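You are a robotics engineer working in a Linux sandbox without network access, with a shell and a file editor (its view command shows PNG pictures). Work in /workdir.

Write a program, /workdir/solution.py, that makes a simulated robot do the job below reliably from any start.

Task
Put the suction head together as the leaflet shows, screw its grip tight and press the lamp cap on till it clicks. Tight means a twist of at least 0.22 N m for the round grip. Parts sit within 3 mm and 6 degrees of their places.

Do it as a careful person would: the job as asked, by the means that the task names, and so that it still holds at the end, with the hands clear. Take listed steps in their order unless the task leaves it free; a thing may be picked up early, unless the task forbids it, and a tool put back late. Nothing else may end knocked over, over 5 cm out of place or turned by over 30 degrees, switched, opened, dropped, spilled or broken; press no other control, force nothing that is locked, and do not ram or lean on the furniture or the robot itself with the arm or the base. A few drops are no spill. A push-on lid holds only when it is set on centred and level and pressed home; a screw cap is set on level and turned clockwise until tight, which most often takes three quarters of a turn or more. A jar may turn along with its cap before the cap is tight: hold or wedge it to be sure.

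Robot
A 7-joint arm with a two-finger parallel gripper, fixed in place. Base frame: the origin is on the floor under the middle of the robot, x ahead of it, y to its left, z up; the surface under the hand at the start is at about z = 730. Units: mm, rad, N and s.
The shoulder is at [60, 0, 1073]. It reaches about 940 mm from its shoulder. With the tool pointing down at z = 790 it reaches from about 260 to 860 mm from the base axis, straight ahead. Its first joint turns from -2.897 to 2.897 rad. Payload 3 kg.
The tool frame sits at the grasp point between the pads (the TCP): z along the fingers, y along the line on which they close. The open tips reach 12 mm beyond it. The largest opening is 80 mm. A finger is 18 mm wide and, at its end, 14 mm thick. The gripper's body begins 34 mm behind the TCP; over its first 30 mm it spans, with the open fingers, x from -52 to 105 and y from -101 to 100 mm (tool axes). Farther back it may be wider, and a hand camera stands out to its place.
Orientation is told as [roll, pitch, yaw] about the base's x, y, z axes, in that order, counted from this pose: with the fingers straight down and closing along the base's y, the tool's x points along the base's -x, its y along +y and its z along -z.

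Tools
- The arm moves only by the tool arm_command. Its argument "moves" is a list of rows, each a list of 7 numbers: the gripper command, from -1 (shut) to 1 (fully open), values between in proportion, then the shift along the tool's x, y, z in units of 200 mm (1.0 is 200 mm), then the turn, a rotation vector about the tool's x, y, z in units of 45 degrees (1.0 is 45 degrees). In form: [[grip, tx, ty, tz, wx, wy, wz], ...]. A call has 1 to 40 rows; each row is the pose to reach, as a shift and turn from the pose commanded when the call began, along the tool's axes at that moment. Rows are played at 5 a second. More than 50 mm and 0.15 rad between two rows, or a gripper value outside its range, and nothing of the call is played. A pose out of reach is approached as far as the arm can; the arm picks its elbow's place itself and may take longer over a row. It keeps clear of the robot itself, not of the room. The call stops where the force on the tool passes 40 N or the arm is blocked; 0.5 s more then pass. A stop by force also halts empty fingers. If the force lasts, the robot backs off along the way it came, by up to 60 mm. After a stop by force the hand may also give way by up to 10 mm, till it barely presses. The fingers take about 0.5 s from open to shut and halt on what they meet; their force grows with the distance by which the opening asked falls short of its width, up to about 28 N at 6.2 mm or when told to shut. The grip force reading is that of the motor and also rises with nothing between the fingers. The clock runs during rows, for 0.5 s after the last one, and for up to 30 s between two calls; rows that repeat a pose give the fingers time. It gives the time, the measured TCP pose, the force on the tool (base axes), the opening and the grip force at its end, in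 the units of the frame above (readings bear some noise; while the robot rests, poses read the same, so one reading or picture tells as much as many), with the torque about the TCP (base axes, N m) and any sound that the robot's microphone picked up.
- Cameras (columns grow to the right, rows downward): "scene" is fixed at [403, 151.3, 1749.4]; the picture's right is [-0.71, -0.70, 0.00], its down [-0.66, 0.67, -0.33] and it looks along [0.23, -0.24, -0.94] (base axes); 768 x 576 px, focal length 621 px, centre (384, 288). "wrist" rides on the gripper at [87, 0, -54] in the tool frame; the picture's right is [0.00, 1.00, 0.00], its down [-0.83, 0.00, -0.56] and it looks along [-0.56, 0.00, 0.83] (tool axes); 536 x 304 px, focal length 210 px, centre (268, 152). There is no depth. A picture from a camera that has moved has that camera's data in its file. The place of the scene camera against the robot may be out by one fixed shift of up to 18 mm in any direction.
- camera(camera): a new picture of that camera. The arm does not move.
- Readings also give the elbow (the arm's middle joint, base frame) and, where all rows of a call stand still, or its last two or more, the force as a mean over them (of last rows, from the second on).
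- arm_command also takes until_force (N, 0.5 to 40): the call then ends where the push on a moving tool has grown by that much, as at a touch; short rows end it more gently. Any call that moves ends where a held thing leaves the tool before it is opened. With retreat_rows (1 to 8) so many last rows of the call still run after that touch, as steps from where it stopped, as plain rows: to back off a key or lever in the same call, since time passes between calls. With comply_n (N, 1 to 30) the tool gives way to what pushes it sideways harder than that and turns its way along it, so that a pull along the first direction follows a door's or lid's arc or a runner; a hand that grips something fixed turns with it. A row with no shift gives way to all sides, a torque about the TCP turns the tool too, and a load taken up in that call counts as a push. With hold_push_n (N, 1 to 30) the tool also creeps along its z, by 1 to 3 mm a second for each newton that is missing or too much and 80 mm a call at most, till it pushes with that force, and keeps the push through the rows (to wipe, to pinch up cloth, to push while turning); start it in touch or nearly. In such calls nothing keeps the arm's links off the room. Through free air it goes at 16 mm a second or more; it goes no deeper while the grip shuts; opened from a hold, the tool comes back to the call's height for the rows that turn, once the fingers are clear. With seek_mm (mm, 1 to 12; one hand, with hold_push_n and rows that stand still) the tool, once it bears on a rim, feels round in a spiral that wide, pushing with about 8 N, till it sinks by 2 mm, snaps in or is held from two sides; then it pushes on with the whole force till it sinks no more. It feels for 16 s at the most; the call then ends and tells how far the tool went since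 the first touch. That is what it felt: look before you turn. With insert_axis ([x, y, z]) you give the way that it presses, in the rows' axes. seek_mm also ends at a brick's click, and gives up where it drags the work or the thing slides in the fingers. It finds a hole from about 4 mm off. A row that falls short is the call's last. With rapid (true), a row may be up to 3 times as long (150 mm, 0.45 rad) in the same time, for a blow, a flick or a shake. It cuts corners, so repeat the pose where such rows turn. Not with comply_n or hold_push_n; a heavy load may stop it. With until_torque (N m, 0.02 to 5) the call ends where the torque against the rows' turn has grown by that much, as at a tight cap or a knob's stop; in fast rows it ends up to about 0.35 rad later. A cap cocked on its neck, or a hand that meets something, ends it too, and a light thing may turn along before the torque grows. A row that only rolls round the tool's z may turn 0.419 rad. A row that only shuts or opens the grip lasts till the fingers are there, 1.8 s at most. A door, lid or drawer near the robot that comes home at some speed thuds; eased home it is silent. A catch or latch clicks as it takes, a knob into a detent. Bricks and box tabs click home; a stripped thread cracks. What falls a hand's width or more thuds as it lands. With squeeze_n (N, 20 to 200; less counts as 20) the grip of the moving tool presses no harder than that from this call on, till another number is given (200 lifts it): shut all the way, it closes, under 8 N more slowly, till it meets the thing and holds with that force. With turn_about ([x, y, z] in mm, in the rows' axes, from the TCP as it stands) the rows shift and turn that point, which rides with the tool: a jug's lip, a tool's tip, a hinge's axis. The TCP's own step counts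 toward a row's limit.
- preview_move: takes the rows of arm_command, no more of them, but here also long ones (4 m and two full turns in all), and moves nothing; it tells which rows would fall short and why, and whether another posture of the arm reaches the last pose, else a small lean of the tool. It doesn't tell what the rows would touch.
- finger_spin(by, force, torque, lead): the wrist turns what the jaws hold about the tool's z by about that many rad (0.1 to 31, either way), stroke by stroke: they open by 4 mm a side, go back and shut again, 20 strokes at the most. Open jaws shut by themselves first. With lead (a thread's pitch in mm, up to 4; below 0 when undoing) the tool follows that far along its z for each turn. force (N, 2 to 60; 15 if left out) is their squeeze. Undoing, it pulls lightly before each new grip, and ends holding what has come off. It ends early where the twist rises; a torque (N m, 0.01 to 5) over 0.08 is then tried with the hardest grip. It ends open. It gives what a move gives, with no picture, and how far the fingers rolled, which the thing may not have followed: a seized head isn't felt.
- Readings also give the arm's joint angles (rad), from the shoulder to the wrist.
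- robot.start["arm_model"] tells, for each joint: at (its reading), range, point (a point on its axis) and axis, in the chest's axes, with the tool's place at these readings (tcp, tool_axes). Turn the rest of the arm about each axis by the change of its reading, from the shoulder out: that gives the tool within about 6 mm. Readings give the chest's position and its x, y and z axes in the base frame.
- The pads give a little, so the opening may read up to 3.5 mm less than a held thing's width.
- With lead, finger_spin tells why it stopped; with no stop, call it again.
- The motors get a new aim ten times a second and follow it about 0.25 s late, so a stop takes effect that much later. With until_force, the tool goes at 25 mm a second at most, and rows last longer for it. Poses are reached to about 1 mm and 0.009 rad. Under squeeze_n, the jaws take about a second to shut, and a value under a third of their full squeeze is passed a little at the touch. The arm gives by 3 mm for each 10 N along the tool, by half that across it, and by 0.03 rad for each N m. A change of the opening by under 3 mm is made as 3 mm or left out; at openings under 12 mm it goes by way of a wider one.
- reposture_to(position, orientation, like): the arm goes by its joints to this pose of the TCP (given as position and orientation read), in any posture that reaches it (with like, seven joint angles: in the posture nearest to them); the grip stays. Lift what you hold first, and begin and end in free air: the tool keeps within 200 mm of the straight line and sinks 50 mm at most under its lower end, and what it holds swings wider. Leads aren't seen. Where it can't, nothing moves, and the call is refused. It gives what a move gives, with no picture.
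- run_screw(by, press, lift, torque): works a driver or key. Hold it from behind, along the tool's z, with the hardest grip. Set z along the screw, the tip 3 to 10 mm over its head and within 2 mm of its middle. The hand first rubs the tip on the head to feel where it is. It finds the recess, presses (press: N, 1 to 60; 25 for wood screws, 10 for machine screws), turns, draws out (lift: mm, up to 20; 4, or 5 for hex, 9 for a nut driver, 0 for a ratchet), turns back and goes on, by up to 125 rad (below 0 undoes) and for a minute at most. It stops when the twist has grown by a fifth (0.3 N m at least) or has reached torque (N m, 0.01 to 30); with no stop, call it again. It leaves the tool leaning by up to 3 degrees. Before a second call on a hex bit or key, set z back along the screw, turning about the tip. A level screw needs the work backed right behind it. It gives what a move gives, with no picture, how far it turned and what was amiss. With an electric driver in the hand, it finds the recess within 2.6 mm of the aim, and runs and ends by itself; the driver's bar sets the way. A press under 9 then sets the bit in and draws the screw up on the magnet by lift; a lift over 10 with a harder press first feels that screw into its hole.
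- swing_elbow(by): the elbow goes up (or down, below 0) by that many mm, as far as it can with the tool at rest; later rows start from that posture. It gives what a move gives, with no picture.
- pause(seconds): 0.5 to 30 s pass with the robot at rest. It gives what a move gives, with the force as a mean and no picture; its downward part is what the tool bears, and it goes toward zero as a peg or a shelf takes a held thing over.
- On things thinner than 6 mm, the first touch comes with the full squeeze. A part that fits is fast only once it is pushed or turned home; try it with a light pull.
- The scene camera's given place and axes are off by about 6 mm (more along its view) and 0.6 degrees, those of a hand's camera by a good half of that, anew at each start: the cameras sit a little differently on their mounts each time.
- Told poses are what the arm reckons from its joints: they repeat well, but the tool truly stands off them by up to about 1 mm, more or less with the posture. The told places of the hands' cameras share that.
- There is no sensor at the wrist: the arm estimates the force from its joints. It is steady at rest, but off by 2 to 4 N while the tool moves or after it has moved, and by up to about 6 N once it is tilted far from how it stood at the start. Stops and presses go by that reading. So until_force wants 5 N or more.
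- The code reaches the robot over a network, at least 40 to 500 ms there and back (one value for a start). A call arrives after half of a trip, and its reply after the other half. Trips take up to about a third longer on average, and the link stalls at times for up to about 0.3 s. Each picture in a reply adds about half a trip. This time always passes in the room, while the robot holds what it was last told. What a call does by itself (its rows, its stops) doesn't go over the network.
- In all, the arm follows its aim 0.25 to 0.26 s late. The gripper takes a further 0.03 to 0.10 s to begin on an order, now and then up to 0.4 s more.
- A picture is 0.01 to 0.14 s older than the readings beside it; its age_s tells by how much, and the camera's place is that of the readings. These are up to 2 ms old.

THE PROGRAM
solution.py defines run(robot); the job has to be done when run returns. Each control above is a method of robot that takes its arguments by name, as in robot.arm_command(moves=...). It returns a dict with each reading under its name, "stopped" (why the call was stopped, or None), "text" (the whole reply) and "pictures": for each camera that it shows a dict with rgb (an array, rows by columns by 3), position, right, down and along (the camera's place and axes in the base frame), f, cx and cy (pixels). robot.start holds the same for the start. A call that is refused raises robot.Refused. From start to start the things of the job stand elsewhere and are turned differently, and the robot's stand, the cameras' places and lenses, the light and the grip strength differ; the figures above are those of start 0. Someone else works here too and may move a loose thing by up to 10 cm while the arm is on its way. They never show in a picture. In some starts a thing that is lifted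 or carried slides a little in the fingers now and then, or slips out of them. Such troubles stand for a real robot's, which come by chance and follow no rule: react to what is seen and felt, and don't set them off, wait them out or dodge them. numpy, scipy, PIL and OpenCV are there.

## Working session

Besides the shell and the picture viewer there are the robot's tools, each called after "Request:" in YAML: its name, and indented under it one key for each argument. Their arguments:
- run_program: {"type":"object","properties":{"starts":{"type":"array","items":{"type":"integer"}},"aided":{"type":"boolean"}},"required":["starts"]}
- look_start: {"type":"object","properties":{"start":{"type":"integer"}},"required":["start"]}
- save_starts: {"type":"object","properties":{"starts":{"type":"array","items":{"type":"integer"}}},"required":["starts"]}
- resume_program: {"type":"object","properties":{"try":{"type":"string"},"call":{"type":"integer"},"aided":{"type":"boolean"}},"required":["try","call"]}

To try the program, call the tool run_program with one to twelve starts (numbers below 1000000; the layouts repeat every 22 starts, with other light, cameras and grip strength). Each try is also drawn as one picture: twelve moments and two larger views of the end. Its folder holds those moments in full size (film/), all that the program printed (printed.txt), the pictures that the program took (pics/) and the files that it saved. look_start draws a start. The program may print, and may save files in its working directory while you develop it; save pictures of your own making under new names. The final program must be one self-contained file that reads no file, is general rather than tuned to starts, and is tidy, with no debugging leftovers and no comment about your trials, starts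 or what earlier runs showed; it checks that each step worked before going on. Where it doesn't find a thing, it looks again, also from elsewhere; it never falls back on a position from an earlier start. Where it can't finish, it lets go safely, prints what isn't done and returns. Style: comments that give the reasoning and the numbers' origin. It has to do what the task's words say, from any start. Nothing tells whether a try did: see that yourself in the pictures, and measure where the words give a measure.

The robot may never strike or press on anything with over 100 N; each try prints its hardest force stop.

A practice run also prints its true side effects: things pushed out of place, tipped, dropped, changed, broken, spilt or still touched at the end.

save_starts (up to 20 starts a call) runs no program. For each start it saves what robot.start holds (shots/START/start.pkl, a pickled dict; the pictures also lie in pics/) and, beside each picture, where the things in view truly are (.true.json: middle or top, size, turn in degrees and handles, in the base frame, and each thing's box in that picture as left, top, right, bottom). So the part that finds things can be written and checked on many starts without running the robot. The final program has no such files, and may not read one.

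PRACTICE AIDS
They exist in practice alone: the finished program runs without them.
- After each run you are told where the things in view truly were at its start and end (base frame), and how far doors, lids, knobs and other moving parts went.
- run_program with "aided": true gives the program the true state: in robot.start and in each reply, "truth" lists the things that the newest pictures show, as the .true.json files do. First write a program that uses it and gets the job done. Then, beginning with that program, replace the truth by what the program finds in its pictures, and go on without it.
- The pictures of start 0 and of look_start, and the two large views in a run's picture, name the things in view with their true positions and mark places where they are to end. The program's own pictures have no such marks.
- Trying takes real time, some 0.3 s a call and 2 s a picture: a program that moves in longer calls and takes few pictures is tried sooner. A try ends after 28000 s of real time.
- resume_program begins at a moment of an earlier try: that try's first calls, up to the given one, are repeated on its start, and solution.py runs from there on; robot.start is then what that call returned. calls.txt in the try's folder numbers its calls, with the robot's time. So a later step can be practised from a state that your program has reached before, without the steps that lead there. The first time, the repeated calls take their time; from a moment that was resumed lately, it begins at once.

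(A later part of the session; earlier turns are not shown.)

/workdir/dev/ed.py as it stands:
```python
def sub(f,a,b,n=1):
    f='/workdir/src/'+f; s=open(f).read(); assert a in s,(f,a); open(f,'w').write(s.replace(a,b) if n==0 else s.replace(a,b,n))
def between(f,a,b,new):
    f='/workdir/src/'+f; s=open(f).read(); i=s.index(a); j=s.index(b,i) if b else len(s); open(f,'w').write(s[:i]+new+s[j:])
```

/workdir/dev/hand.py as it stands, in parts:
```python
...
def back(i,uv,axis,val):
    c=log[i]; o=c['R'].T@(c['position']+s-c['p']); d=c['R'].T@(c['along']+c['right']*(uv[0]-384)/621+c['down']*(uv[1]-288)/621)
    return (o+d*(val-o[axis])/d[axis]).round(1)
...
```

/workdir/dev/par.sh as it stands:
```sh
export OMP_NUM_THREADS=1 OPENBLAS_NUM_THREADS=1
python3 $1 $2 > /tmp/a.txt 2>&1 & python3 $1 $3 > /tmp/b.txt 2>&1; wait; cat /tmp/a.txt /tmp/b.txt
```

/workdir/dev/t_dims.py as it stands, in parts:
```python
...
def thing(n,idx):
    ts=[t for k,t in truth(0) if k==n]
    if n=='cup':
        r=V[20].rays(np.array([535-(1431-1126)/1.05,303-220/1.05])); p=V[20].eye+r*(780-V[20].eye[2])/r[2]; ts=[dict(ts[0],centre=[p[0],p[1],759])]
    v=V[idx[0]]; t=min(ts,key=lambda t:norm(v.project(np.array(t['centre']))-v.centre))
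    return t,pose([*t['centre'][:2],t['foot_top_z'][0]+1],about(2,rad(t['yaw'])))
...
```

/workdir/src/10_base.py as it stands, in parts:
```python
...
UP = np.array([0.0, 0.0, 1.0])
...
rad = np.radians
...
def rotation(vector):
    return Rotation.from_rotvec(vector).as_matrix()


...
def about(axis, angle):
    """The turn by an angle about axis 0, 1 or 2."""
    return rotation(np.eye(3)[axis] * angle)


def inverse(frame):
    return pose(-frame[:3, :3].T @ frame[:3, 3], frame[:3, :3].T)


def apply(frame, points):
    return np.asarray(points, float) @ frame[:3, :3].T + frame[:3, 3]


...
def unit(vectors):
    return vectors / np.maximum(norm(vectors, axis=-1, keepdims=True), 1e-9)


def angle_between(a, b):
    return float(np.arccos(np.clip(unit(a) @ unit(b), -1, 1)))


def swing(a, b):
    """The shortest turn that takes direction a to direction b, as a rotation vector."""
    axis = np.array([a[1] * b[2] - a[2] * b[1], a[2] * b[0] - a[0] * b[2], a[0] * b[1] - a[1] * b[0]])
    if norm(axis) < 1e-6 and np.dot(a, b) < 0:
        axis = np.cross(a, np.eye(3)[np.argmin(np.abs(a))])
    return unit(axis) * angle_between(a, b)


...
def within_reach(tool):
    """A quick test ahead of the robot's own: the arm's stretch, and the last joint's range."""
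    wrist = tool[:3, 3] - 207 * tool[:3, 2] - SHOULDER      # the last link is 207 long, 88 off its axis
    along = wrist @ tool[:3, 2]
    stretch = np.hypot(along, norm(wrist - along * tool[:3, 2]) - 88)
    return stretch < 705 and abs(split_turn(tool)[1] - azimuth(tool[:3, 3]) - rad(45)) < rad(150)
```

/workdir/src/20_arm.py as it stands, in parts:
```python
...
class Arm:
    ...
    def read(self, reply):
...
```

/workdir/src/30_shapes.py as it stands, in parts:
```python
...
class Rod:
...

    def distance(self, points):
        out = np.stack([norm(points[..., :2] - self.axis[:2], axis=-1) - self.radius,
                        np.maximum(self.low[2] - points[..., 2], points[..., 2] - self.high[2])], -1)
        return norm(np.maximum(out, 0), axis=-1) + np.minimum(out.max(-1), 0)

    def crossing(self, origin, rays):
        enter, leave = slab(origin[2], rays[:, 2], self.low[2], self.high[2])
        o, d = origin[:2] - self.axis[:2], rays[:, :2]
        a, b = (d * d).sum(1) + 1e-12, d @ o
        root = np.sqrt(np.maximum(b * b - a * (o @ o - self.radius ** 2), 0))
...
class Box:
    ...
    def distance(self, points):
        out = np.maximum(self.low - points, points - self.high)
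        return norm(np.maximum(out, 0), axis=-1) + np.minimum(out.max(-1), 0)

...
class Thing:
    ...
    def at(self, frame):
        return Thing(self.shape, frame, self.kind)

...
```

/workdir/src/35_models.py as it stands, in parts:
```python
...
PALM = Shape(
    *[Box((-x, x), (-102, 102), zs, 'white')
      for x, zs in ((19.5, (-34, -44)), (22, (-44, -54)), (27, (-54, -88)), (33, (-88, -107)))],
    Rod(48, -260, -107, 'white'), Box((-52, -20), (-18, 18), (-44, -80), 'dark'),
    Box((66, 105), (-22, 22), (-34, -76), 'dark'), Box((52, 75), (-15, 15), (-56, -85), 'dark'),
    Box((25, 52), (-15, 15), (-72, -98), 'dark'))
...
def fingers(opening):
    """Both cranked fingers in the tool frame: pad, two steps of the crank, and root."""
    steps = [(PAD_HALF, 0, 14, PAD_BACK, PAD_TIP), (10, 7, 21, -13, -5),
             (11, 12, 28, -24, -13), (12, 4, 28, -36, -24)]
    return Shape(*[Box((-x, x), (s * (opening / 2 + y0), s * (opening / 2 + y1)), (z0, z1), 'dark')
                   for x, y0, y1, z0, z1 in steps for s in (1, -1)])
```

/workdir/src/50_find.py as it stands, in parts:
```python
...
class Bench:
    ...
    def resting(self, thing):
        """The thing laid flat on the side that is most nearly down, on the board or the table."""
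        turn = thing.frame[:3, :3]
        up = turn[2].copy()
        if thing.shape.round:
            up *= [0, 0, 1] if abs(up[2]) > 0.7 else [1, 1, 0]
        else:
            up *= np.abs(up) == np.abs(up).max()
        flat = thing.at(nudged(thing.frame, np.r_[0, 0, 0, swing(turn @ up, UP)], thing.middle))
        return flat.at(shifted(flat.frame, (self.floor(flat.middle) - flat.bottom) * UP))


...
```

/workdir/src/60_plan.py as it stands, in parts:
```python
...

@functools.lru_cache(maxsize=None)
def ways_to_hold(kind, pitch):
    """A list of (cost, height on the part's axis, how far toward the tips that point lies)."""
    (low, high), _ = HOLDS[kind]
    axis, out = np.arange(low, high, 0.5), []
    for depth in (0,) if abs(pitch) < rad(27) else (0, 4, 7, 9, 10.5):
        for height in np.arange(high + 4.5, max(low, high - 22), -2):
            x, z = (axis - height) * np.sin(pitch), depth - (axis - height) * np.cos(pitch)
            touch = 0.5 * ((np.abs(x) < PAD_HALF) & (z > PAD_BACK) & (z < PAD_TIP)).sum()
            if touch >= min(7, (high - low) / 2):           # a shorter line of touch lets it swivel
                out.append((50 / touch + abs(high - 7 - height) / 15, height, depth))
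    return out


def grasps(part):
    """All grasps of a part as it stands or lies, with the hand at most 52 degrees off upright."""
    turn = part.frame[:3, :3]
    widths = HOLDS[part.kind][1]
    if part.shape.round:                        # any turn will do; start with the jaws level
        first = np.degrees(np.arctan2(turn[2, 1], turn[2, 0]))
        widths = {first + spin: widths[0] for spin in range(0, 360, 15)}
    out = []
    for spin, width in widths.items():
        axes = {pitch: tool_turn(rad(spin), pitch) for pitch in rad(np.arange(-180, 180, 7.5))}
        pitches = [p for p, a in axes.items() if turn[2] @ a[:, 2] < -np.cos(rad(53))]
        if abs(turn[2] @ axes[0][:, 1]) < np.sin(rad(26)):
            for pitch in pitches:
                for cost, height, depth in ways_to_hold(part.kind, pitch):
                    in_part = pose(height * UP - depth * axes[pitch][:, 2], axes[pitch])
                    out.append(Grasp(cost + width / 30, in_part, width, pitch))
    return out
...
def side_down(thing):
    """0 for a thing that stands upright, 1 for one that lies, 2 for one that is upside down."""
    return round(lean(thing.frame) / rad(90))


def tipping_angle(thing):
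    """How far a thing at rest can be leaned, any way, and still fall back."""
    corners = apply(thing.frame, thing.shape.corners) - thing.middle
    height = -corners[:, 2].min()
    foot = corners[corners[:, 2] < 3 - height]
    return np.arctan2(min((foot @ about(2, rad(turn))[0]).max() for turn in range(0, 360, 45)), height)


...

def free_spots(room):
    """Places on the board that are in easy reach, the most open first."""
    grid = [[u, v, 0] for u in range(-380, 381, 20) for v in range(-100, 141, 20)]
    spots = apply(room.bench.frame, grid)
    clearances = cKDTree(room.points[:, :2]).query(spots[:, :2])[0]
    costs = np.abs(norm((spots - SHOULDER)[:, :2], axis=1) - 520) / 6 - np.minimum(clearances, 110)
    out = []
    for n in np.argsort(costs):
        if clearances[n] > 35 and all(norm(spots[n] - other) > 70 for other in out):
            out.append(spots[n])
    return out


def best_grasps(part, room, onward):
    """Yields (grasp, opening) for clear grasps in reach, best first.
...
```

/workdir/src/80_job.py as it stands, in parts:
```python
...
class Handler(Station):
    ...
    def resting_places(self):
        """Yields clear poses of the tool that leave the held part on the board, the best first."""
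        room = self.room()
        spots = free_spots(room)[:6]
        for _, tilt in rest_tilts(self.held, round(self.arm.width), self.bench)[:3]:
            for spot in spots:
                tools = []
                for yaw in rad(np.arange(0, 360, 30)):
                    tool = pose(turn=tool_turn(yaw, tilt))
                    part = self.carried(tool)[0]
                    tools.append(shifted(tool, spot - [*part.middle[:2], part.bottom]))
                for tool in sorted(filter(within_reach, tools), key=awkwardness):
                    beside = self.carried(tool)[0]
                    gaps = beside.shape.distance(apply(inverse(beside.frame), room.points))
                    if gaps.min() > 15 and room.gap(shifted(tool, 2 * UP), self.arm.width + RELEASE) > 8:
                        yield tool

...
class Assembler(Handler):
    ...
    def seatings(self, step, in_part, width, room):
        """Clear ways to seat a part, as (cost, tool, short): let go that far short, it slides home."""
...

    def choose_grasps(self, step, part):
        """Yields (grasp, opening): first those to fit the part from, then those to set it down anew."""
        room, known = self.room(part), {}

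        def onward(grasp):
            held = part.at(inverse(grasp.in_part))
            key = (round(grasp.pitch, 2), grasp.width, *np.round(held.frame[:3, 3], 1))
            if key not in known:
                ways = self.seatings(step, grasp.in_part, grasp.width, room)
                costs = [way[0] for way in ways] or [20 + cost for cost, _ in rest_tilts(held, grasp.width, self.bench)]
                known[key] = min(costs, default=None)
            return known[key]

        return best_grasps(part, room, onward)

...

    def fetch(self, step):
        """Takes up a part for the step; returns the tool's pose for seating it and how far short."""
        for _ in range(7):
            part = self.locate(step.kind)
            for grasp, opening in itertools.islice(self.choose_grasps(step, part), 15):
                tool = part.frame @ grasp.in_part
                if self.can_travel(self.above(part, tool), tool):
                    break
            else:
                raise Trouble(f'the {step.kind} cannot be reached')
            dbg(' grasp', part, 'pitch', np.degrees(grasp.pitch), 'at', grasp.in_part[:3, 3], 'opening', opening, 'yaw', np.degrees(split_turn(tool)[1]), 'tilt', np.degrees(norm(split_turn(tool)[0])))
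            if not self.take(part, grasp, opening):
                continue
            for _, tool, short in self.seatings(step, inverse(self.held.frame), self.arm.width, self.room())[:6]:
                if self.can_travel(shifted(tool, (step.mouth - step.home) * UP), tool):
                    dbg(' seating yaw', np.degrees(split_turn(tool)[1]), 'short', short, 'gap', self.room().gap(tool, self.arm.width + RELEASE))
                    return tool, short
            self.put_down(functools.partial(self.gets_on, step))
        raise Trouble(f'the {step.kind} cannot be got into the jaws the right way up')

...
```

```bash
kill -- -$(cat /tmp/bash_jobs.1000/0520f13f4bd6/pid); cd /workdir; python3 - <<'E'
exec(open('dev/ed.py').read())
between('60_plan.py',"def tipping_angle","def free_spots",'''@functools.lru_cache(maxsize=None)
def tipping_angle(shape, up):
    """How far a shape that rests with this direction up can be leaned, any way, and still fall back."""
    corners = (shape.corners - shape.middle) @ rotation(swing(np.array(up), UP)).T
    height = -corners[:, 2].min()
    foot = corners[corners[:, 2] < 3 - height]
    return np.arctan2(min((foot @ about(2, rad(turn))[0]).max() for turn in range(0, 360, 45)), height)


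def rest_tilts(held):
    """The hand's tilts at which a held part can be left on the board, as (side, cost, tilt), best first.

    A part that is let go leaning by about half its tipping angle falls back on its foot, which
    spares the hand a tilt that would bring its camera down on the board.
    """
    tilts = rad(np.arange(-50, 51, 2.5))
    ups = np.stack([np.sin(tilts), 0 * tilts, -np.cos(tilts)], 1)       # in the tool frame
    part, tips, palm = ((corners @ ups.T).min(0) for corners in
                        (apply(held.frame, held.shape.corners), fingers(0).corners, PALM.corners))
    out = []
    for n in np.flatnonzero((tips > part + 0.9) & (palm > part + 5)):
        up = ups[n] @ held.frame[:3, :3]
        rest = held.shape.resting_up(up)
        left, limit = angle_between(up, rest), tipping_angle(held.shape, tuple(rest.round(1)))
        if limit > rad(12) and left < 0.55 * limit:
            out.append((round(1 - rest[2]), 8 * left / limit + 3 * abs(tilts[n]), tilts[n]))
    return sorted(out)


''')
sub('30_shapes.py','''    def distance(self, points):
        return np.min([s.distance(points) for s in self.solids], axis=0)
''','''    def distance(self, points):
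        return np.min([s.distance(points) for s in self.solids], axis=0)

    def resting_up(self, up):
        """Of the directions that point up when the shape lies on a side, the one nearest to this."""
        if self.round:
            return unit(up * ([0, 0, 1] if abs(up[2]) > 0.7 else [1, 1, 0]))
        return unit(up * (np.abs(up) == np.abs(up).max()))
''')
sub('50_find.py','''        up = turn[2].copy()
        if thing.shape.round:
            up *= [0, 0, 1] if abs(up[2]) > 0.7 else [1, 1, 0]
        else:
            up *= np.abs(up) == np.abs(up).max()
''','''        up = thing.shape.resting_up(turn[2])
''')
sub('10_base.py',"< rad(150)","< rad(157)")
sub('80_job.py',"for _, tilt in rest_tilts(self.held, round(self.arm.width), self.bench)[:3]:","for _, _, tilt in rest_tilts(self.held)[:3]:")
between('80_job.py',"    def choose_grasps","    def fetch",'''    def choose_grasps(self, step, part, worst_side=2):
        """Yields (grasp, opening): first those to fit the part from, then those to set it down anew."""
        room, known = self.room(part), {}

        def onward(grasp):
            held = part.at(inverse(grasp.in_part))
            key = (round(grasp.pitch, 2), grasp.width, *np.round(held.frame[:3, 3], 1))
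            if key not in known:
                costs = [cost for cost, _, _ in self.seatings(step, grasp.in_part, grasp.width, room)]
                known[key] = min(costs or [20 + 20 * side + cost for side, cost, _ in rest_tilts(held)
                                           if side <= worst_side], default=None)
            return known[key]

        return best_grasps(part, room, onward)

    def gets_on(self, step, part):
        """Whether a part that is left like this is upright, or can be brought nearer to that."""
        side = side_down(part)
        return side == 0 or any(self.choose_grasps(step, part, side - 1))

''')
E
sed -i 's/python3 \$1/timeout 400 python3 -u $1/g' dev/par.sh;  sh dev/par.sh dev/t_plan.py "1,motor,861,249,0,90 3,cell,467,-77,5,90 3,cell,467,-77,185,90 0,impeller,560,200,0,180 0,cup,560,200,0,90 0,bar,560,200,0,180" "21,cap,481,-269,0,90 0,panel,560,200,30,90 0,mount,560,200,0,180 0,filter,560,200,0,90 "
```

```text
1,motor,861,249,0,90
   motor side 1 pitch 112 at [-6.5  0.  31.8] tilt 23 yaw-az 163 t 1.1 -> at [-320. -100.   15.] lean 90 tilt 22 t 6.5
   motor side 1 pitch -38 at [-2.4  0.  31.7] tilt 53 yaw-az 176 t 2.1 -> at [-320. -100.   29.] lean 5 tilt -33 t 2.1
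   motor side 0 pitch 7 at [ 0.   0.  40.5] tilt 8 yaw-az 27 t 2.8 FIT
3,cell,467,-77,5,90
   cell side 1 pitch -45 at [-7.4  0.  51.4] tilt 45 yaw-az 15 t 2.0 -> at [-260. -100.   33.] lean 2 tilt -42 t 2.1
   cell side 0 pitch -7 at [ 0.  0. 56.] tilt -7 yaw-az 26 t 1.6 FIT
3,cell,467,-77,185,90
   cell side 1 pitch -45 at [-7.4  0.  57.4] tilt 45 yaw-az 197 t 2.1 -> at [-260. -100.   33.] lean 0 tilt -45 t 2.1
   cell side 0 pitch -7 at [ 0.  0. 56.] tilt -7 yaw-az 27 t 1.5 FIT
0,impeller,560,200,0,180
   impeller side 2 pitch -128 at [-3.9  3.9 -2.8] tilt 53 yaw-az 23 t 3.8 -> at [-260. -100.   20.] lean 100 tilt -28 t 4.6
   impeller side 1 pitch -38 at [-3.   3.  11.1] tilt 53 yaw-az 36 t 0.7 -> at [-260. -100.   12.] lean 15 tilt -22 t 0.7
   impeller side 0 pitch 0 at [ 0.   0.  13.5] tilt 0 yaw-az 34 t 1.0 FIT
0,cup,560,200,0,90
   cup side 1 pitch -45 at [-2.8  0.  35.3] tilt 45 yaw-az -21 t 2.2 -> at [-260. -100.   24.] lean 10 tilt -35 t 2.3
   cup side 0 pitch 0 at [ 0.   0.  36.5] tilt 0 yaw-az 36 t 0.4 FIT
0,bar,560,200,0,180
   bar side 2 pitch -180 at [-0.   0.  -1.5] tilt 0 yaw-az -22 t 0.7 -> at [-260. -100.    7.] lean 180 tilt 0 t 6.9
   bar side 2 pitch -180 at [-0.   0.  -1.5] tilt 0 yaw-az 36 t 0.6 -> at [-260. -100.    7.] lean 180 tilt 0 t 6.8
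   bar side 2 pitch -180 at [-0.   0.  -1.5] tilt 0 yaw-az 36 t 0.6 -> at [-260. -100.    7.] lean 180 tilt 0 t 6.6
   bar side 2 pitch -180 at [-0.   0.  -1.5] tilt 0 yaw-az 36 t 0.6 -> at [-260. -100.    7.] lean 180 tilt 0 t 6.5
   bar side 2 pitch -180 at [-0.   0.  -1.5] tilt 0 yaw-az 36 t 0.6 -> at [-260. -100.    7.] lean 180 tilt 0 t 6.9
21,cap,481,-269,0,90
   cap side 1 pitch -90 at [-9.   0.   3.5] tilt 0 yaw-az 33 t 0.6 -> at [-260. -100.    8.] lean 90 tilt 0 t 1.1
   cap side 1 pitch -53 at [-8.3  0.  13.9] tilt 37 yaw-az 31 t 0.5 -> at [-260. -100.    9.] lean 28 tilt -25 t 0.6
   cap side 0 pitch 0 at [ 0.   0.  15.5] tilt 0 yaw-az 23 t 1.1 FIT
0,panel,560,200,30,90
   panel side 1 pitch -90 at [-10.5   0.   70.5] tilt 0 yaw-az 8 t 1.8 -> at [-260. -100.    4.] lean 90 tilt 0 t 18.0
   panel side 1 pitch -90 at [-10.5   0.   70.5] tilt 0 yaw-az 35 t 1.0 -> at [-260. -100.    4.] lean 90 tilt 0 t 17.3
   panel side 1 pitch -90 at [-10.5   0.   70.5] tilt 0 yaw-az 35 t 1.0 -> at [-260. -100.    4.] lean 90 tilt 0 t 16.6
   panel side 1 pitch -90 at [-10.5   0.   70.5] tilt 0 yaw-az 35 t 1.0 -> at [-260. -100.    4.] lean 90 tilt 0 t 17.7
   panel side 1 pitch -90 at [-10.5   0.   70.5] tilt 0 yaw-az 35 t 1.0 -> at [-260. -100.    4.] lean 90 tilt 0 t 18.0
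0,mount,560,200,0,180
   mount side 2 pitch -128 at [ 0.8  3.1 10.1] tilt 53 yaw-az 83 t 4.9 -> at [-260. -100.   21.] lean 100 tilt -28 t 6.2
   mount side 1 pitch -38 at [ 0.   0.  16.5] tilt 53 yaw-az 36 t 1.2 -> at [-260. -100.   18.] lean 12 tilt -25 t 1.2
   mount side 0 pitch 7 at [ 0.   0.  32.5] tilt 8 yaw-az 28 t 5.4 FIT
0,filter,560,200,0,90
   filter side 1 pitch -45 at [-7.4  0.  52.9] tilt 45 yaw-az -21 t 1.2 -> at [-260. -100.   28.] lean 2 tilt -42 t 1.3
   filter side 0 pitch 0 at [ 0.   0.  55.5] tilt 0 yaw-az 35 t 0.3 FIT
```

```bash
cd /workdir; ls; wc -l src/*; cat dev/build.sh; ls runs | tail -20
```

```text
dev
pics
runs
shots
solution.py
src
start0
tab.py
  120 src/10_base.py
  132 src/20_arm.py
   44 src/25_colours.py
  207 src/30_shapes.py
  105 src/35_models.py
  149 src/40_fit.py
  258 src/50_find.py
  166 src/60_plan.py
  203 src/70_shop.py
  290 src/80_job.py
   86 src/95_dev.py
 1760 total
cd /workdir; cat src/[0-9]*.py > solution.py; python3 -c "import ast;ast.parse(open('solution.py').read())"; python3 -m pyflakes solution.py 2>/dev/null | head
005_start0
006_start1
006_start15
006_start17
006_start18
006_start21
006_start3
006_start33
006_start35
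006_start42
006_start6
006_start8
007_start0
008_start0
009_start0
010_start1
010_start3
011_start0
011_start4
011_start5
```

```bash
cd /workdir; cat src/10_base.py src/20_arm.py
```

```text
import collections
import functools
import heapq
import itertools

import cv2
import numpy as np
from scipy.spatial import cKDTree
from scipy.spatial.transform import Rotation


# ----------------------------------------------------------------------------------------------
# Poses are 4 x 4 matrices in the base frame; lengths are in mm.
# ----------------------------------------------------------------------------------------------

UP = np.array([0.0, 0.0, 1.0])
FINGERS_DOWN = np.diag([-1.0, 1.0, -1.0])      # the tool's axes at orientation [0, 0, 0]
SHOULDER = np.array([60.0, 0.0, 1073.0])
RANDOM = np.random.default_rng(0)
rad = np.radians
norm = np.linalg.norm


def pose(place=(0, 0, 0), turn=None):
    out = np.eye(4)
    out[:3, 3] = place
    if turn is not None:
        out[:3, :3] = turn
    return out


def rotation(vector):
    return Rotation.from_rotvec(vector).as_matrix()


def rotvec(matrix):
    return Rotation.from_matrix(matrix[..., :3, :3]).as_rotvec()


def about(axis, angle):
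    """The turn by an angle about axis 0, 1 or 2."""
    return rotation(np.eye(3)[axis] * angle)


def inverse(frame):
    return pose(-frame[:3, :3].T @ frame[:3, 3], frame[:3, :3].T)


def apply(frame, points):
    return np.asarray(points, float) @ frame[:3, :3].T + frame[:3, 3]


def shifted(frame, by):
    return pose(frame[:3, 3] + by, frame[:3, :3])


def at_height(frame, z):
    return pose([*frame[:2, 3], z], frame[:3, :3])


def unit(vectors):
    return vectors / np.maximum(norm(vectors, axis=-1, keepdims=True), 1e-9)


def angle_between(a, b):
    return float(np.arccos(np.clip(unit(a) @ unit(b), -1, 1)))


def swing(a, b):
    """The shortest turn that takes direction a to direction b, as a rotation vector."""
    axis = np.array([a[1] * b[2] - a[2] * b[1], a[2] * b[0] - a[0] * b[2], a[0] * b[1] - a[1] * b[0]])
    if norm(axis) < 1e-6 and np.dot(a, b) < 0:
        axis = np.cross(a, np.eye(3)[np.argmin(np.abs(a))])
    return unit(axis) * angle_between(a, b)


def heading(frame):
    return float(np.arctan2(frame[1, 0], frame[0, 0]))


def lean(frame):
    return angle_between(frame[:3, 2], UP)


def level(frame):
    """The same pose with its z axis swung upright."""
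    return pose(frame[:3, 3], rotation(swing(frame[:3, 2], UP)) @ frame[:3, :3])


def wrap(angle):
    return (angle + np.pi) % (2 * np.pi) - np.pi


def tool_turn(yaw, tilt=0.0):
    """Fingers down, turned by yaw; a positive tilt raises the camera's side of the hand."""
    return about(2, yaw) @ FINGERS_DOWN @ about(1, tilt)


def azimuth(place):
    return float(np.arctan2(place[1], place[0] - SHOULDER[0]))


def split_turn(tool):
    """A tool's turn as (swing from straight down, yaw).

    The last joint allows yaws from -119 to 209 degrees off the arm's azimuth, so the yaw is
    counted round the middle of that range: blending two of them never winds past a stop.
    """
    tip = swing(-UP, tool[:3, 2])
    flat = rotation(-tip) @ tool[:3, :3] @ FINGERS_DOWN
    middle = azimuth(tool[:3, 3]) + rad(45)
    return tip, middle + wrap(heading(flat) - middle)


def within_reach(tool):
    """A quick test ahead of the robot's own: the arm's stretch, and the last joint's range."""
    wrist = tool[:3, 3] - 207 * tool[:3, 2] - SHOULDER      # the last link is 207 long, 88 off its axis
    along = wrist @ tool[:3, 2]
    stretch = np.hypot(along, norm(wrist - along * tool[:3, 2]) - 88)
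    return stretch < 705 and abs(split_turn(tool)[1] - azimuth(tool[:3, 3]) - rad(45)) < rad(157)


# ----------------------------------------------------------------------------------------------
# The arm
# ----------------------------------------------------------------------------------------------

class Trouble(Exception):
    """A step did not work out; the text says what was seen or felt."""


class Arm:
    """Moves to absolute poses, by rows that count from the pose last commanded."""

    ROW_MM, ROW_RAD = 46.0, 0.135               # a little under a row's limits of 50 mm, 0.15 rad
    FULL = 80.0                                 # the largest opening

    def __init__(self, robot):
        self.robot = robot
        self.sounds = ''                        # all that was heard since this was last cleared
        self.read(robot.start)
        self.aim = self.pose.copy()
        self.opening = self.FULL

    def read(self, reply):
        self.reply = reply
        turn = Rotation.from_euler('xyz', reply['orientation']).as_matrix() @ FINGERS_DOWN
        self.pose = pose(reply['position'], turn)
        self.force = np.array(reply['force'], float)
        self.width = reply['grip_width']
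        self.sounds += ''.join(line for line in reply['text'].splitlines() if line.startswith('heard'))
        dbg('   heard', dbg_text(reply), reply.get('heard')) if 'heard' in reply['text'] else None
        return reply

    def path(self, start, goals, step):
        """Poses one row apart through all goals; each corner is repeated so it is not cut."""
        out = []
        for goal in goals:
            (tip0, yaw0), (tip1, yaw1) = split_turn(start), split_turn(goal)
            shift = goal[:3, 3] - start[:3, 3]
            count = int(np.ceil(max(norm(shift) / step, 1e-6,
                                    np.hypot(norm(tip1 - tip0), yaw1 - yaw0) / self.ROW_RAD)))
            for k in np.arange(1, count + 1) / count:
                turn = rotation(tip0 + k * (tip1 - tip0)) @ tool_turn(yaw0 + k * (yaw1 - yaw0))
                out.append(pose(start[:3, 3] + k * shift, turn))
            out.append(goal)
            start = goal
        return out

    def rows(self, poses):
        grip = 2 * np.clip(self.opening, 0, self.FULL) / self.FULL - 1
        steps = [inverse(self.aim) @ p for p in poses]
        return [[float(v) for v in (grip, *s[:3, 3] / 200, *rotvec(s) / rad(45))] for s in steps]

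    def play(self, poses, **options):
        """Plays the poses; returns why the arm stopped short, or None."""
        while poses:
            # A call has 40 rows at most, and a rotation vector is unambiguous under half a turn.
            turned = [norm(rotvec(inverse(self.aim) @ p)) > 2.8 for p in poses[:40]]
            count = turned.index(True) if any(turned) else len(turned)
            reply = self.read(self.robot.arm_command(moves=self.rows(poses[:count]), **options))
            start, self.aim, poses = self.aim, poses[count - 1], poses[count:]
            miss = inverse(self.aim) @ self.pose
            if "lies on the row's line" in reply['text']:
                line = unit((self.aim - start)[:3, 3])
                self.aim = shifted(self.aim, line * (line @ (self.pose - self.aim)[:3, 3]))
                return reply['stopped']
            short = norm(miss[:3, 3]) > 5 or norm(rotvec(miss)) > 0.04
            if reply['stopped'] or short or 'commanded pose is now' in reply['text']:
                self.aim = self.pose.copy()     # the robot then counts from where it stands
                return reply['stopped'] or 'the arm fell short'
        return None

    def move(self, *goals, step=ROW_MM, **options):
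        return self.play(self.path(self.aim, goals, step), **options)

    def go(self, *goals, step=ROW_MM):
        """A move through free air, which has to arrive."""
        stopped = self.move(*goals, step=step)
        if stopped:
            raise Trouble(stopped)

    def reaches(self, *goals):
        """Asks the robot whether it can get through these poses from where it stands."""
        poses = self.path(self.aim, goals, step=150)
        stride = len(poses) // 20 + 1
        reply = self.robot.preview_move(moves=self.rows(poses[::-stride][::-1]))
        dbg('   preview', reply['text'][:200]) if reply.get('would fall short') else None
        return not reply.get('would fall short')

    def arrive(self, goal):
        """Moves there as exactly as the motors can: their aim goes in steps of 0.8 mm and 0.009 rad."""
        for _ in range(4):
            self.go(goal)
            miss = inverse(goal) @ self.pose
            if np.abs(miss[:3, 3]).max() < 0.45 and np.abs(rotvec(miss)).max() < 0.0065:
                break
            # Part of the miss is that rounding, so only part of it is put down to the aim.
            self.aim = goal @ pose(0.65 * miss[:3, 3], rotation(0.65 * rotvec(miss)))

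    def slide(self, by, **options):
        return self.move(shifted(self.aim, by), **options)

    def sink(self, depth):
        """Goes down till something is met; returns how much of the depth is left.

        The force reading drifts by up to 6 N in motion, so a touch counts when it is felt twice.
        """
        end, left = self.aim[2, 3] - depth, np.inf
        while True:
            stopped = self.move(at_height(self.aim, end), until_force=7)
            before, left = left, self.pose[2, 3] - end
            if not stopped or left < 4 or left > before - 1.5:
                return left

    def seek(self, push):
        """Feels round for the way in, and then presses down with that force."""
        down = [float(v) for v in -self.aim[2, :3]]
        self.play([self.aim] * 3, hold_push_n=push, seek_mm=3, insert_axis=down)
        self.aim = self.pose.copy()

    def spin(self, **options):
        """Turns what the jaws hold, stroke by stroke; returns why that stopped, or None."""
        stopped = self.read(self.robot.finger_spin(**options))['stopped']
        self.aim, self.opening = self.pose.copy(), self.width
        return stopped

    def set_jaws(self, opening, **options):
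        self.opening = opening
        return self.play([self.aim] * 2, **options)

    def picture(self, camera):
        return self.robot.camera(camera=camera)['pictures'][camera]
```

```bash
cd /workdir; cat src/80_job.py
```

```text
# ----------------------------------------------------------------------------------------------
# Taking parts up and setting them down
# ----------------------------------------------------------------------------------------------

class Handler(Station):

    def take(self, part, grasp, opening):
        """Grips the part and lifts it. False if it has been moved since it was last seen."""
        tool, others = part.frame @ grasp.in_part, self.things(part)
        self.arm.opening = opening
        self.travel(self.above(part, tool))
        view = self.view()
        flat = angle_between(part.frame[:3, 2], self.bench.resting(part).frame[:3, 2]) < rad(4)
        seen = fit_edges(part, [view], others, (1, 1, 0.3, *[0 if flat else 1] * 2, 0.7), wide=4)
        dbg('  before grip', seen.middle - part.middle, agreement(seen, [view], others))
        dbg_views('above', [view], [seen], others)
        if agreement(seen, [view], others) < 0.35 or norm(seen.middle - part.middle) > 3:
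            return False
        part.frame = seen.frame
        tool = part.frame @ grasp.in_part
        self.arm.arrive(at_height(tool, self.arm.aim[2, 3]))
        if self.arm.sink(self.arm.pose[2, 3] - tool[2, 3]) > 2:
            raise Trouble(f'the hand touched something on its way down to the {part.kind}')
        self.arm.set_jaws(0)
        dbg('  width', self.arm.width, grasp.width, self.arm.reply['grasp_force'], self.arm.force)
        if not -4.5 < self.arm.width - grasp.width < 2:
            raise Trouble(f'the jaws closed to {self.arm.width:.0f} mm on the {part.kind}')
        self.loose = [other for other in self.loose if other is not part]
        self.held = part.at(inverse(self.arm.pose) @ part.frame)
        self.square_up()
        self.rise()
        self.measure_held(self.view())
        return True

    @staticmethod
    def above(part, tool):
        """The pose straight over a grasp at which the finger tips are 10 mm above the part."""
        return shifted(tool, (part.top + 10 - Thing(fingers(40), tool).bottom) * UP)

    def rise(self):
        self.arm.go(at_height(self.arm.aim, max(self.free_height(self.arm.aim), self.arm.aim[2, 3])), step=25)

    def square_up(self):
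        """Flat pads centre a part between them and turn its faces or its axis square to them."""
        turn = self.held.frame[:3, :3]
        closing = turn[1] * ([1, 1, 0] if self.held.shape.round else np.abs(turn[1]) > 0.7)
        frame = nudged(self.held.frame, np.r_[0, 0, 0, swing(turn @ closing, [0, 1, 0])], np.zeros(3))
        self.held.frame = shifted(frame, [0, -frame[1, 3], 0])

    def measure_held(self, view):
        """Finds the part in the jaws, where it may have slid or swivelled about the pads.

        One picture tells little about depth, so a slide is believed only if it fits clearly better.
        """
        tool, part, others = self.arm.pose, self.carried()[0], self.things()
        fit = functools.partial(fit_edges, views=[view], others=others, axes=tool[:3, :3], pivot=tool[:3, 3])
        seen = fit(part, slack=(0.25, 0.05, 0.05, 0.02, 0.1, 0.02))
        slid = fit(fit(part, slack=(2, 0, 5, 0, 5, 0), wide=16), slack=(0.5, 0.05, 1, 0.02, 1.5, 0.02))
        dbg('  held', dbg_change(part, seen, tool), agreement(seen, [view], others), 'slid', dbg_change(part, slid, tool), agreement(slid, [view], others), self.arm.width)
        if agreement(slid, [view], others) > agreement(seen, [view], others) + 0.12:
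            dbg('  SLID')
            seen = slid
        dbg_views('held', [view], [seen], others)
        if agreement(seen, [view], others) < 0.25:
            raise Trouble(f'the {part.kind} does not sit in the jaws as it should')
        self.held.frame = inverse(tool) @ seen.frame

    def let_go(self):
        """Opens, rises clear, and returns the part as it was left."""
        part, self.held = self.carried()[0], None
        self.arm.set_jaws(self.arm.width + RELEASE + 1)
        rise = max(part.top + 12 - Thing(fingers(40), self.arm.pose).bottom, 0)
        self.arm.slide(rise * UP, step=15)
        return part

    def resting_places(self):
        """Yields clear poses of the tool that leave the held part on the board, the best first."""
        room = self.room()
        spots = free_spots(room)[:6]
        for _, _, tilt in rest_tilts(self.held)[:3]:
            for spot in spots:
                tools = []
                for yaw in rad(np.arange(0, 360, 30)):
                    tool = pose(turn=tool_turn(yaw, tilt))
                    part = self.carried(tool)[0]
                    tools.append(shifted(tool, spot - [*part.middle[:2], part.bottom]))
                for tool in sorted(filter(within_reach, tools), key=awkwardness):
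                    beside = self.carried(tool)[0]
                    gaps = beside.shape.distance(apply(inverse(beside.frame), room.points))
                    if gaps.min() > 15 and room.gap(shifted(tool, 2 * UP), self.arm.width + RELEASE) > 8:
                        yield tool

    def put_down(self, useful=lambda part: True):
        """Leaves the held part on the board, upright if that can be, and where it is of use."""
        tools = list(itertools.islice(filter(self.can_travel, self.resting_places()), 10))
        if not tools:
            raise Trouble(f'there is no place to set the {self.held.kind} down')
        tool = next((t for t in tools if useful(self.bench.resting(self.carried(t)[0]))), tools[0])
        dbg(' put down', self.carried(tool)[0], 'yaw', np.degrees(split_turn(tool)[1]), 'tilt', np.degrees(norm(split_turn(tool)[0])))
        self.travel(shifted(tool, 25 * UP))
        left = self.arm.sink(29)
        dbg('  touched down', left)
        dbg_views('down', [self.view()], self.carried(), [])
        part = self.bench.resting(self.let_go())
        self.loose.append(part)
        self.last_left = part.middle


# ----------------------------------------------------------------------------------------------
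# The job
# ----------------------------------------------------------------------------------------------

class Assembler(Handler):

    def seat(self, step):
        """Where the step's part belongs: in the chassis, or on the axis of the part that takes it."""
        place = self.chassis.frame @ pose([step.x, 0, step.home])
        for other, host in self.built.items():
            if other.kind == step.host:
                spot = apply(host.frame, [step.x - other.x, 0, step.mouth - other.home])
                place[:2, 3] = spot[:2]
        return place

    def seatings(self, step, in_part, width, room):
        """Clear ways to seat a part, as (cost, tool, short): let go that far short, it slides home."""
        # A steep hand is hard to guide; only a panel needs one, as it can't be stood on the board.
        if angle_between(in_part[:3, 2], -UP) < rad(53 if step.kind == 'panel' else 27):
            for short in (0, 2, 4) if step.kind == 'mount' else (0,):
                ways = set_downs(step.kind, shifted(self.seat(step), short * UP), in_part, width, room)
                if ways:
                    return [(cost + short, tool, short) for cost, tool in ways]
        return []

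    def choose_grasps(self, step, part, worst_side=2):
        """Yields (grasp, opening): first those to fit the part from, then those to set it down anew."""
        room, known = self.room(part), {}

        def onward(grasp):
            held = part.at(inverse(grasp.in_part))
            key = (round(grasp.pitch, 2), grasp.width, *np.round(held.frame[:3, 3], 1))
            if key not in known:
                costs = [cost for cost, _, _ in self.seatings(step, grasp.in_part, grasp.width, room)]
                known[key] = min(costs or [20 + 20 * side + cost for side, cost, _ in rest_tilts(held)
                                           if side <= worst_side], default=None)
            return known[key]

        return best_grasps(part, room, onward)

    def gets_on(self, step, part):
        """Whether a part that is left like this is upright, or can be brought nearer to that."""
        side = side_down(part)
        return side == 0 or any(self.choose_grasps(step, part, side - 1))

    def fetch(self, step):
        """Takes up a part for the step; returns the tool's pose for seating it and how far short."""
        for _ in range(7):
            part = self.locate(step.kind)
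            for grasp, opening in itertools.islice(self.choose_grasps(step, part), 15):
                tool = part.frame @ grasp.in_part
                if self.can_travel(self.above(part, tool), tool):
                    break
            else:
                raise Trouble(f'the {step.kind} cannot be reached')
            dbg(' grasp', part, 'pitch', np.degrees(grasp.pitch), 'at', grasp.in_part[:3, 3], 'opening', opening, 'yaw', np.degrees(split_turn(tool)[1]), 'tilt', np.degrees(norm(split_turn(tool)[0])))
            if not self.take(part, grasp, opening):
                continue
            for _, tool, short in self.seatings(step, inverse(self.held.frame), self.arm.width, self.room())[:6]:
                if self.can_travel(shifted(tool, (step.mouth - step.home) * UP), tool):
                    dbg(' seating yaw', np.degrees(split_turn(tool)[1]), 'short', short, 'gap', self.room().gap(tool, self.arm.width + RELEASE))
                    return tool, short
            self.put_down(functools.partial(self.gets_on, step))
        raise Trouble(f'the {step.kind} cannot be got into the jaws the right way up')

    def line_up(self, step, tool):
        """Brings the held part upright to just over its seat, by pictures that show them both."""
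        rise = (step.mouth - step.home + 5) * UP
        spin = pose(turn=(inverse(self.seat(step)) @ tool @ self.held.frame)[:3, :3])
        self.travel(shifted(tool, rise + 12 * UP))
        for _ in range(4):
            view = self.view()
            self.measure_held(view)
            self.check_chassis(view)
            dbg_views('hover', [view], [self.chassis, *self.built.values(), *self.carried()], self.things() + self.carried())
            goal = shifted(self.seat(step) @ spin, rise) @ inverse(self.held.frame)
            miss = norm((self.carried(goal)[0].frame - self.carried()[0].frame)[:3, 3])
            self.arm.arrive(goal)
            if miss < 1.5:
                break

    def height_left(self, step):
        return self.carried()[0].frame[2, 3] - self.seat(step)[2, 3]

    def lower(self, step, short):
        """Lowers the part, feeling for the way in if it lands on the rim. True once it is in."""
        def home():
            dbg('  lowered', 'left', self.height_left(step), 'off', (inverse(self.seat(step)) @ self.carried()[0].frame)[:2, 3], self.arm.force, dbg_text(self.arm.reply)[:200] * ('mean' in self.arm.reply['text']))
            if step.kind == 'cap':
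                return 'snap' in self.arm.sounds or 'click' in self.arm.sounds
            return self.height_left(step) < short + 2.5 + THREAD * (step.kind == 'grip')

        self.arm.sounds = ''
        self.arm.sink(self.height_left(step) - short + 3 * (not short))
        if home():
            return True
        self.arm.seek(18 if step.kind == 'cap' else 9)
        return home()

    def check_seated(self, step, part, height=0.0):
        """Measures a part that was just let go. If it is not in its place it counts as loose."""
        others, view = self.things(), self.view()
        part = part.at(at_height(part.frame, self.seat(step)[2, 3] + height))
        self.built[step] = part
        self.check_chassis(view)
        seen = fit_edges(part, [view], others, (0.7, 0.7, 3, 1, 1, 0.5), wide=8)
        off = seen.frame[:3, 3] - self.seat(step)[:3, 3] - height * UP
        dbg('  seated', off, np.degrees(lean(seen.frame)), agreement(seen, [view], others))
        dbg_views('seated', [view], [seen], others)
        self.built[step] = seen
        if norm(off) > 2.8 or lean(seen.frame) > rad(5) or agreement(seen, [view], others) < 0.4:
            self.loose.append(self.built.pop(step))
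            raise Trouble(f'the {step.kind} is not in its place')

    def screw_down(self, step):
        """Takes the grip anew, with the wrist on the post's axis, and turns it till it is tight."""
        grip = self.built[step]
        axis = self.seat(step)[:3, 3] + THREAD * UP
        tool = pose(axis + 44 * UP, tool_turn(azimuth(axis) + rad(45)))
        self.arm.opening = 50
        self.travel(self.above(grip, tool))
        self.arm.arrive(tool)
        for _ in range(5):
            stopped = self.arm.spin(by=31, force=20, torque=0.35, lead=PITCH)
            dbg('  spin', dbg_text(self.arm.reply), self.arm.reply['ft_torque'], 'sunk', tool[2, 3] - self.arm.pose[2, 3])
            if stopped:
                break
        dbg_twist(self)
        self.arm.set_jaws(50)
        self.arm.go(self.above(grip, self.arm.aim), step=15)
        self.check_seated(step, self.built.pop(step))

    def fit_part(self, step):
        tool, short = self.fetch(step)
        spin = inverse(self.seat(step)) @ tool @ self.held.frame
        for _ in range(3):
            self.line_up(step, self.seat(step) @ spin @ inverse(self.held.frame))
            if self.lower(step, short):
                break
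            self.arm.go(shifted(self.arm.aim, (step.mouth - step.home + 17 - self.height_left(step)) * UP), step=10)
        else:
            raise Trouble(f'the {step.kind} does not go in')
        self.check_seated(step, self.let_go(), THREAD * (step.kind == 'grip'))
        if step.kind == 'grip':
            self.screw_down(step)

    def recover(self):
        """Gets the hand clear and empty after some trouble."""
        self.arm.play([self.arm.aim] * 2)
        if self.held and self.arm.width < 4:
            self.last_left, self.held = self.carried()[0].middle, None
        if not self.held:
            self.arm.set_jaws(self.arm.width + RELEASE)
        self.rise()
        if self.held:
            self.put_down()

    def assemble(self):
        troubles = 0
        while todo := [step for step in STEPS if step not in self.built]:
            dbg('STEP', todo[0].kind, todo[0].x)
            dbg_snapshot(self)
            try:
                if troubles:
                    self.recover()
                self.fit_part(todo[0])
                troubles = 0
            except Trouble as trouble:
                dbg('TROUBLE', trouble, '|', dbg_text(self.arm.reply))
                troubles += 1
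                if troubles > 4:
                    raise


def run(robot):
    job = Assembler(robot)
    dbg_start(job)
    job.set_up()
    job.assemble()
    job.arm.go(at_height(job.arm.aim, 950))
```

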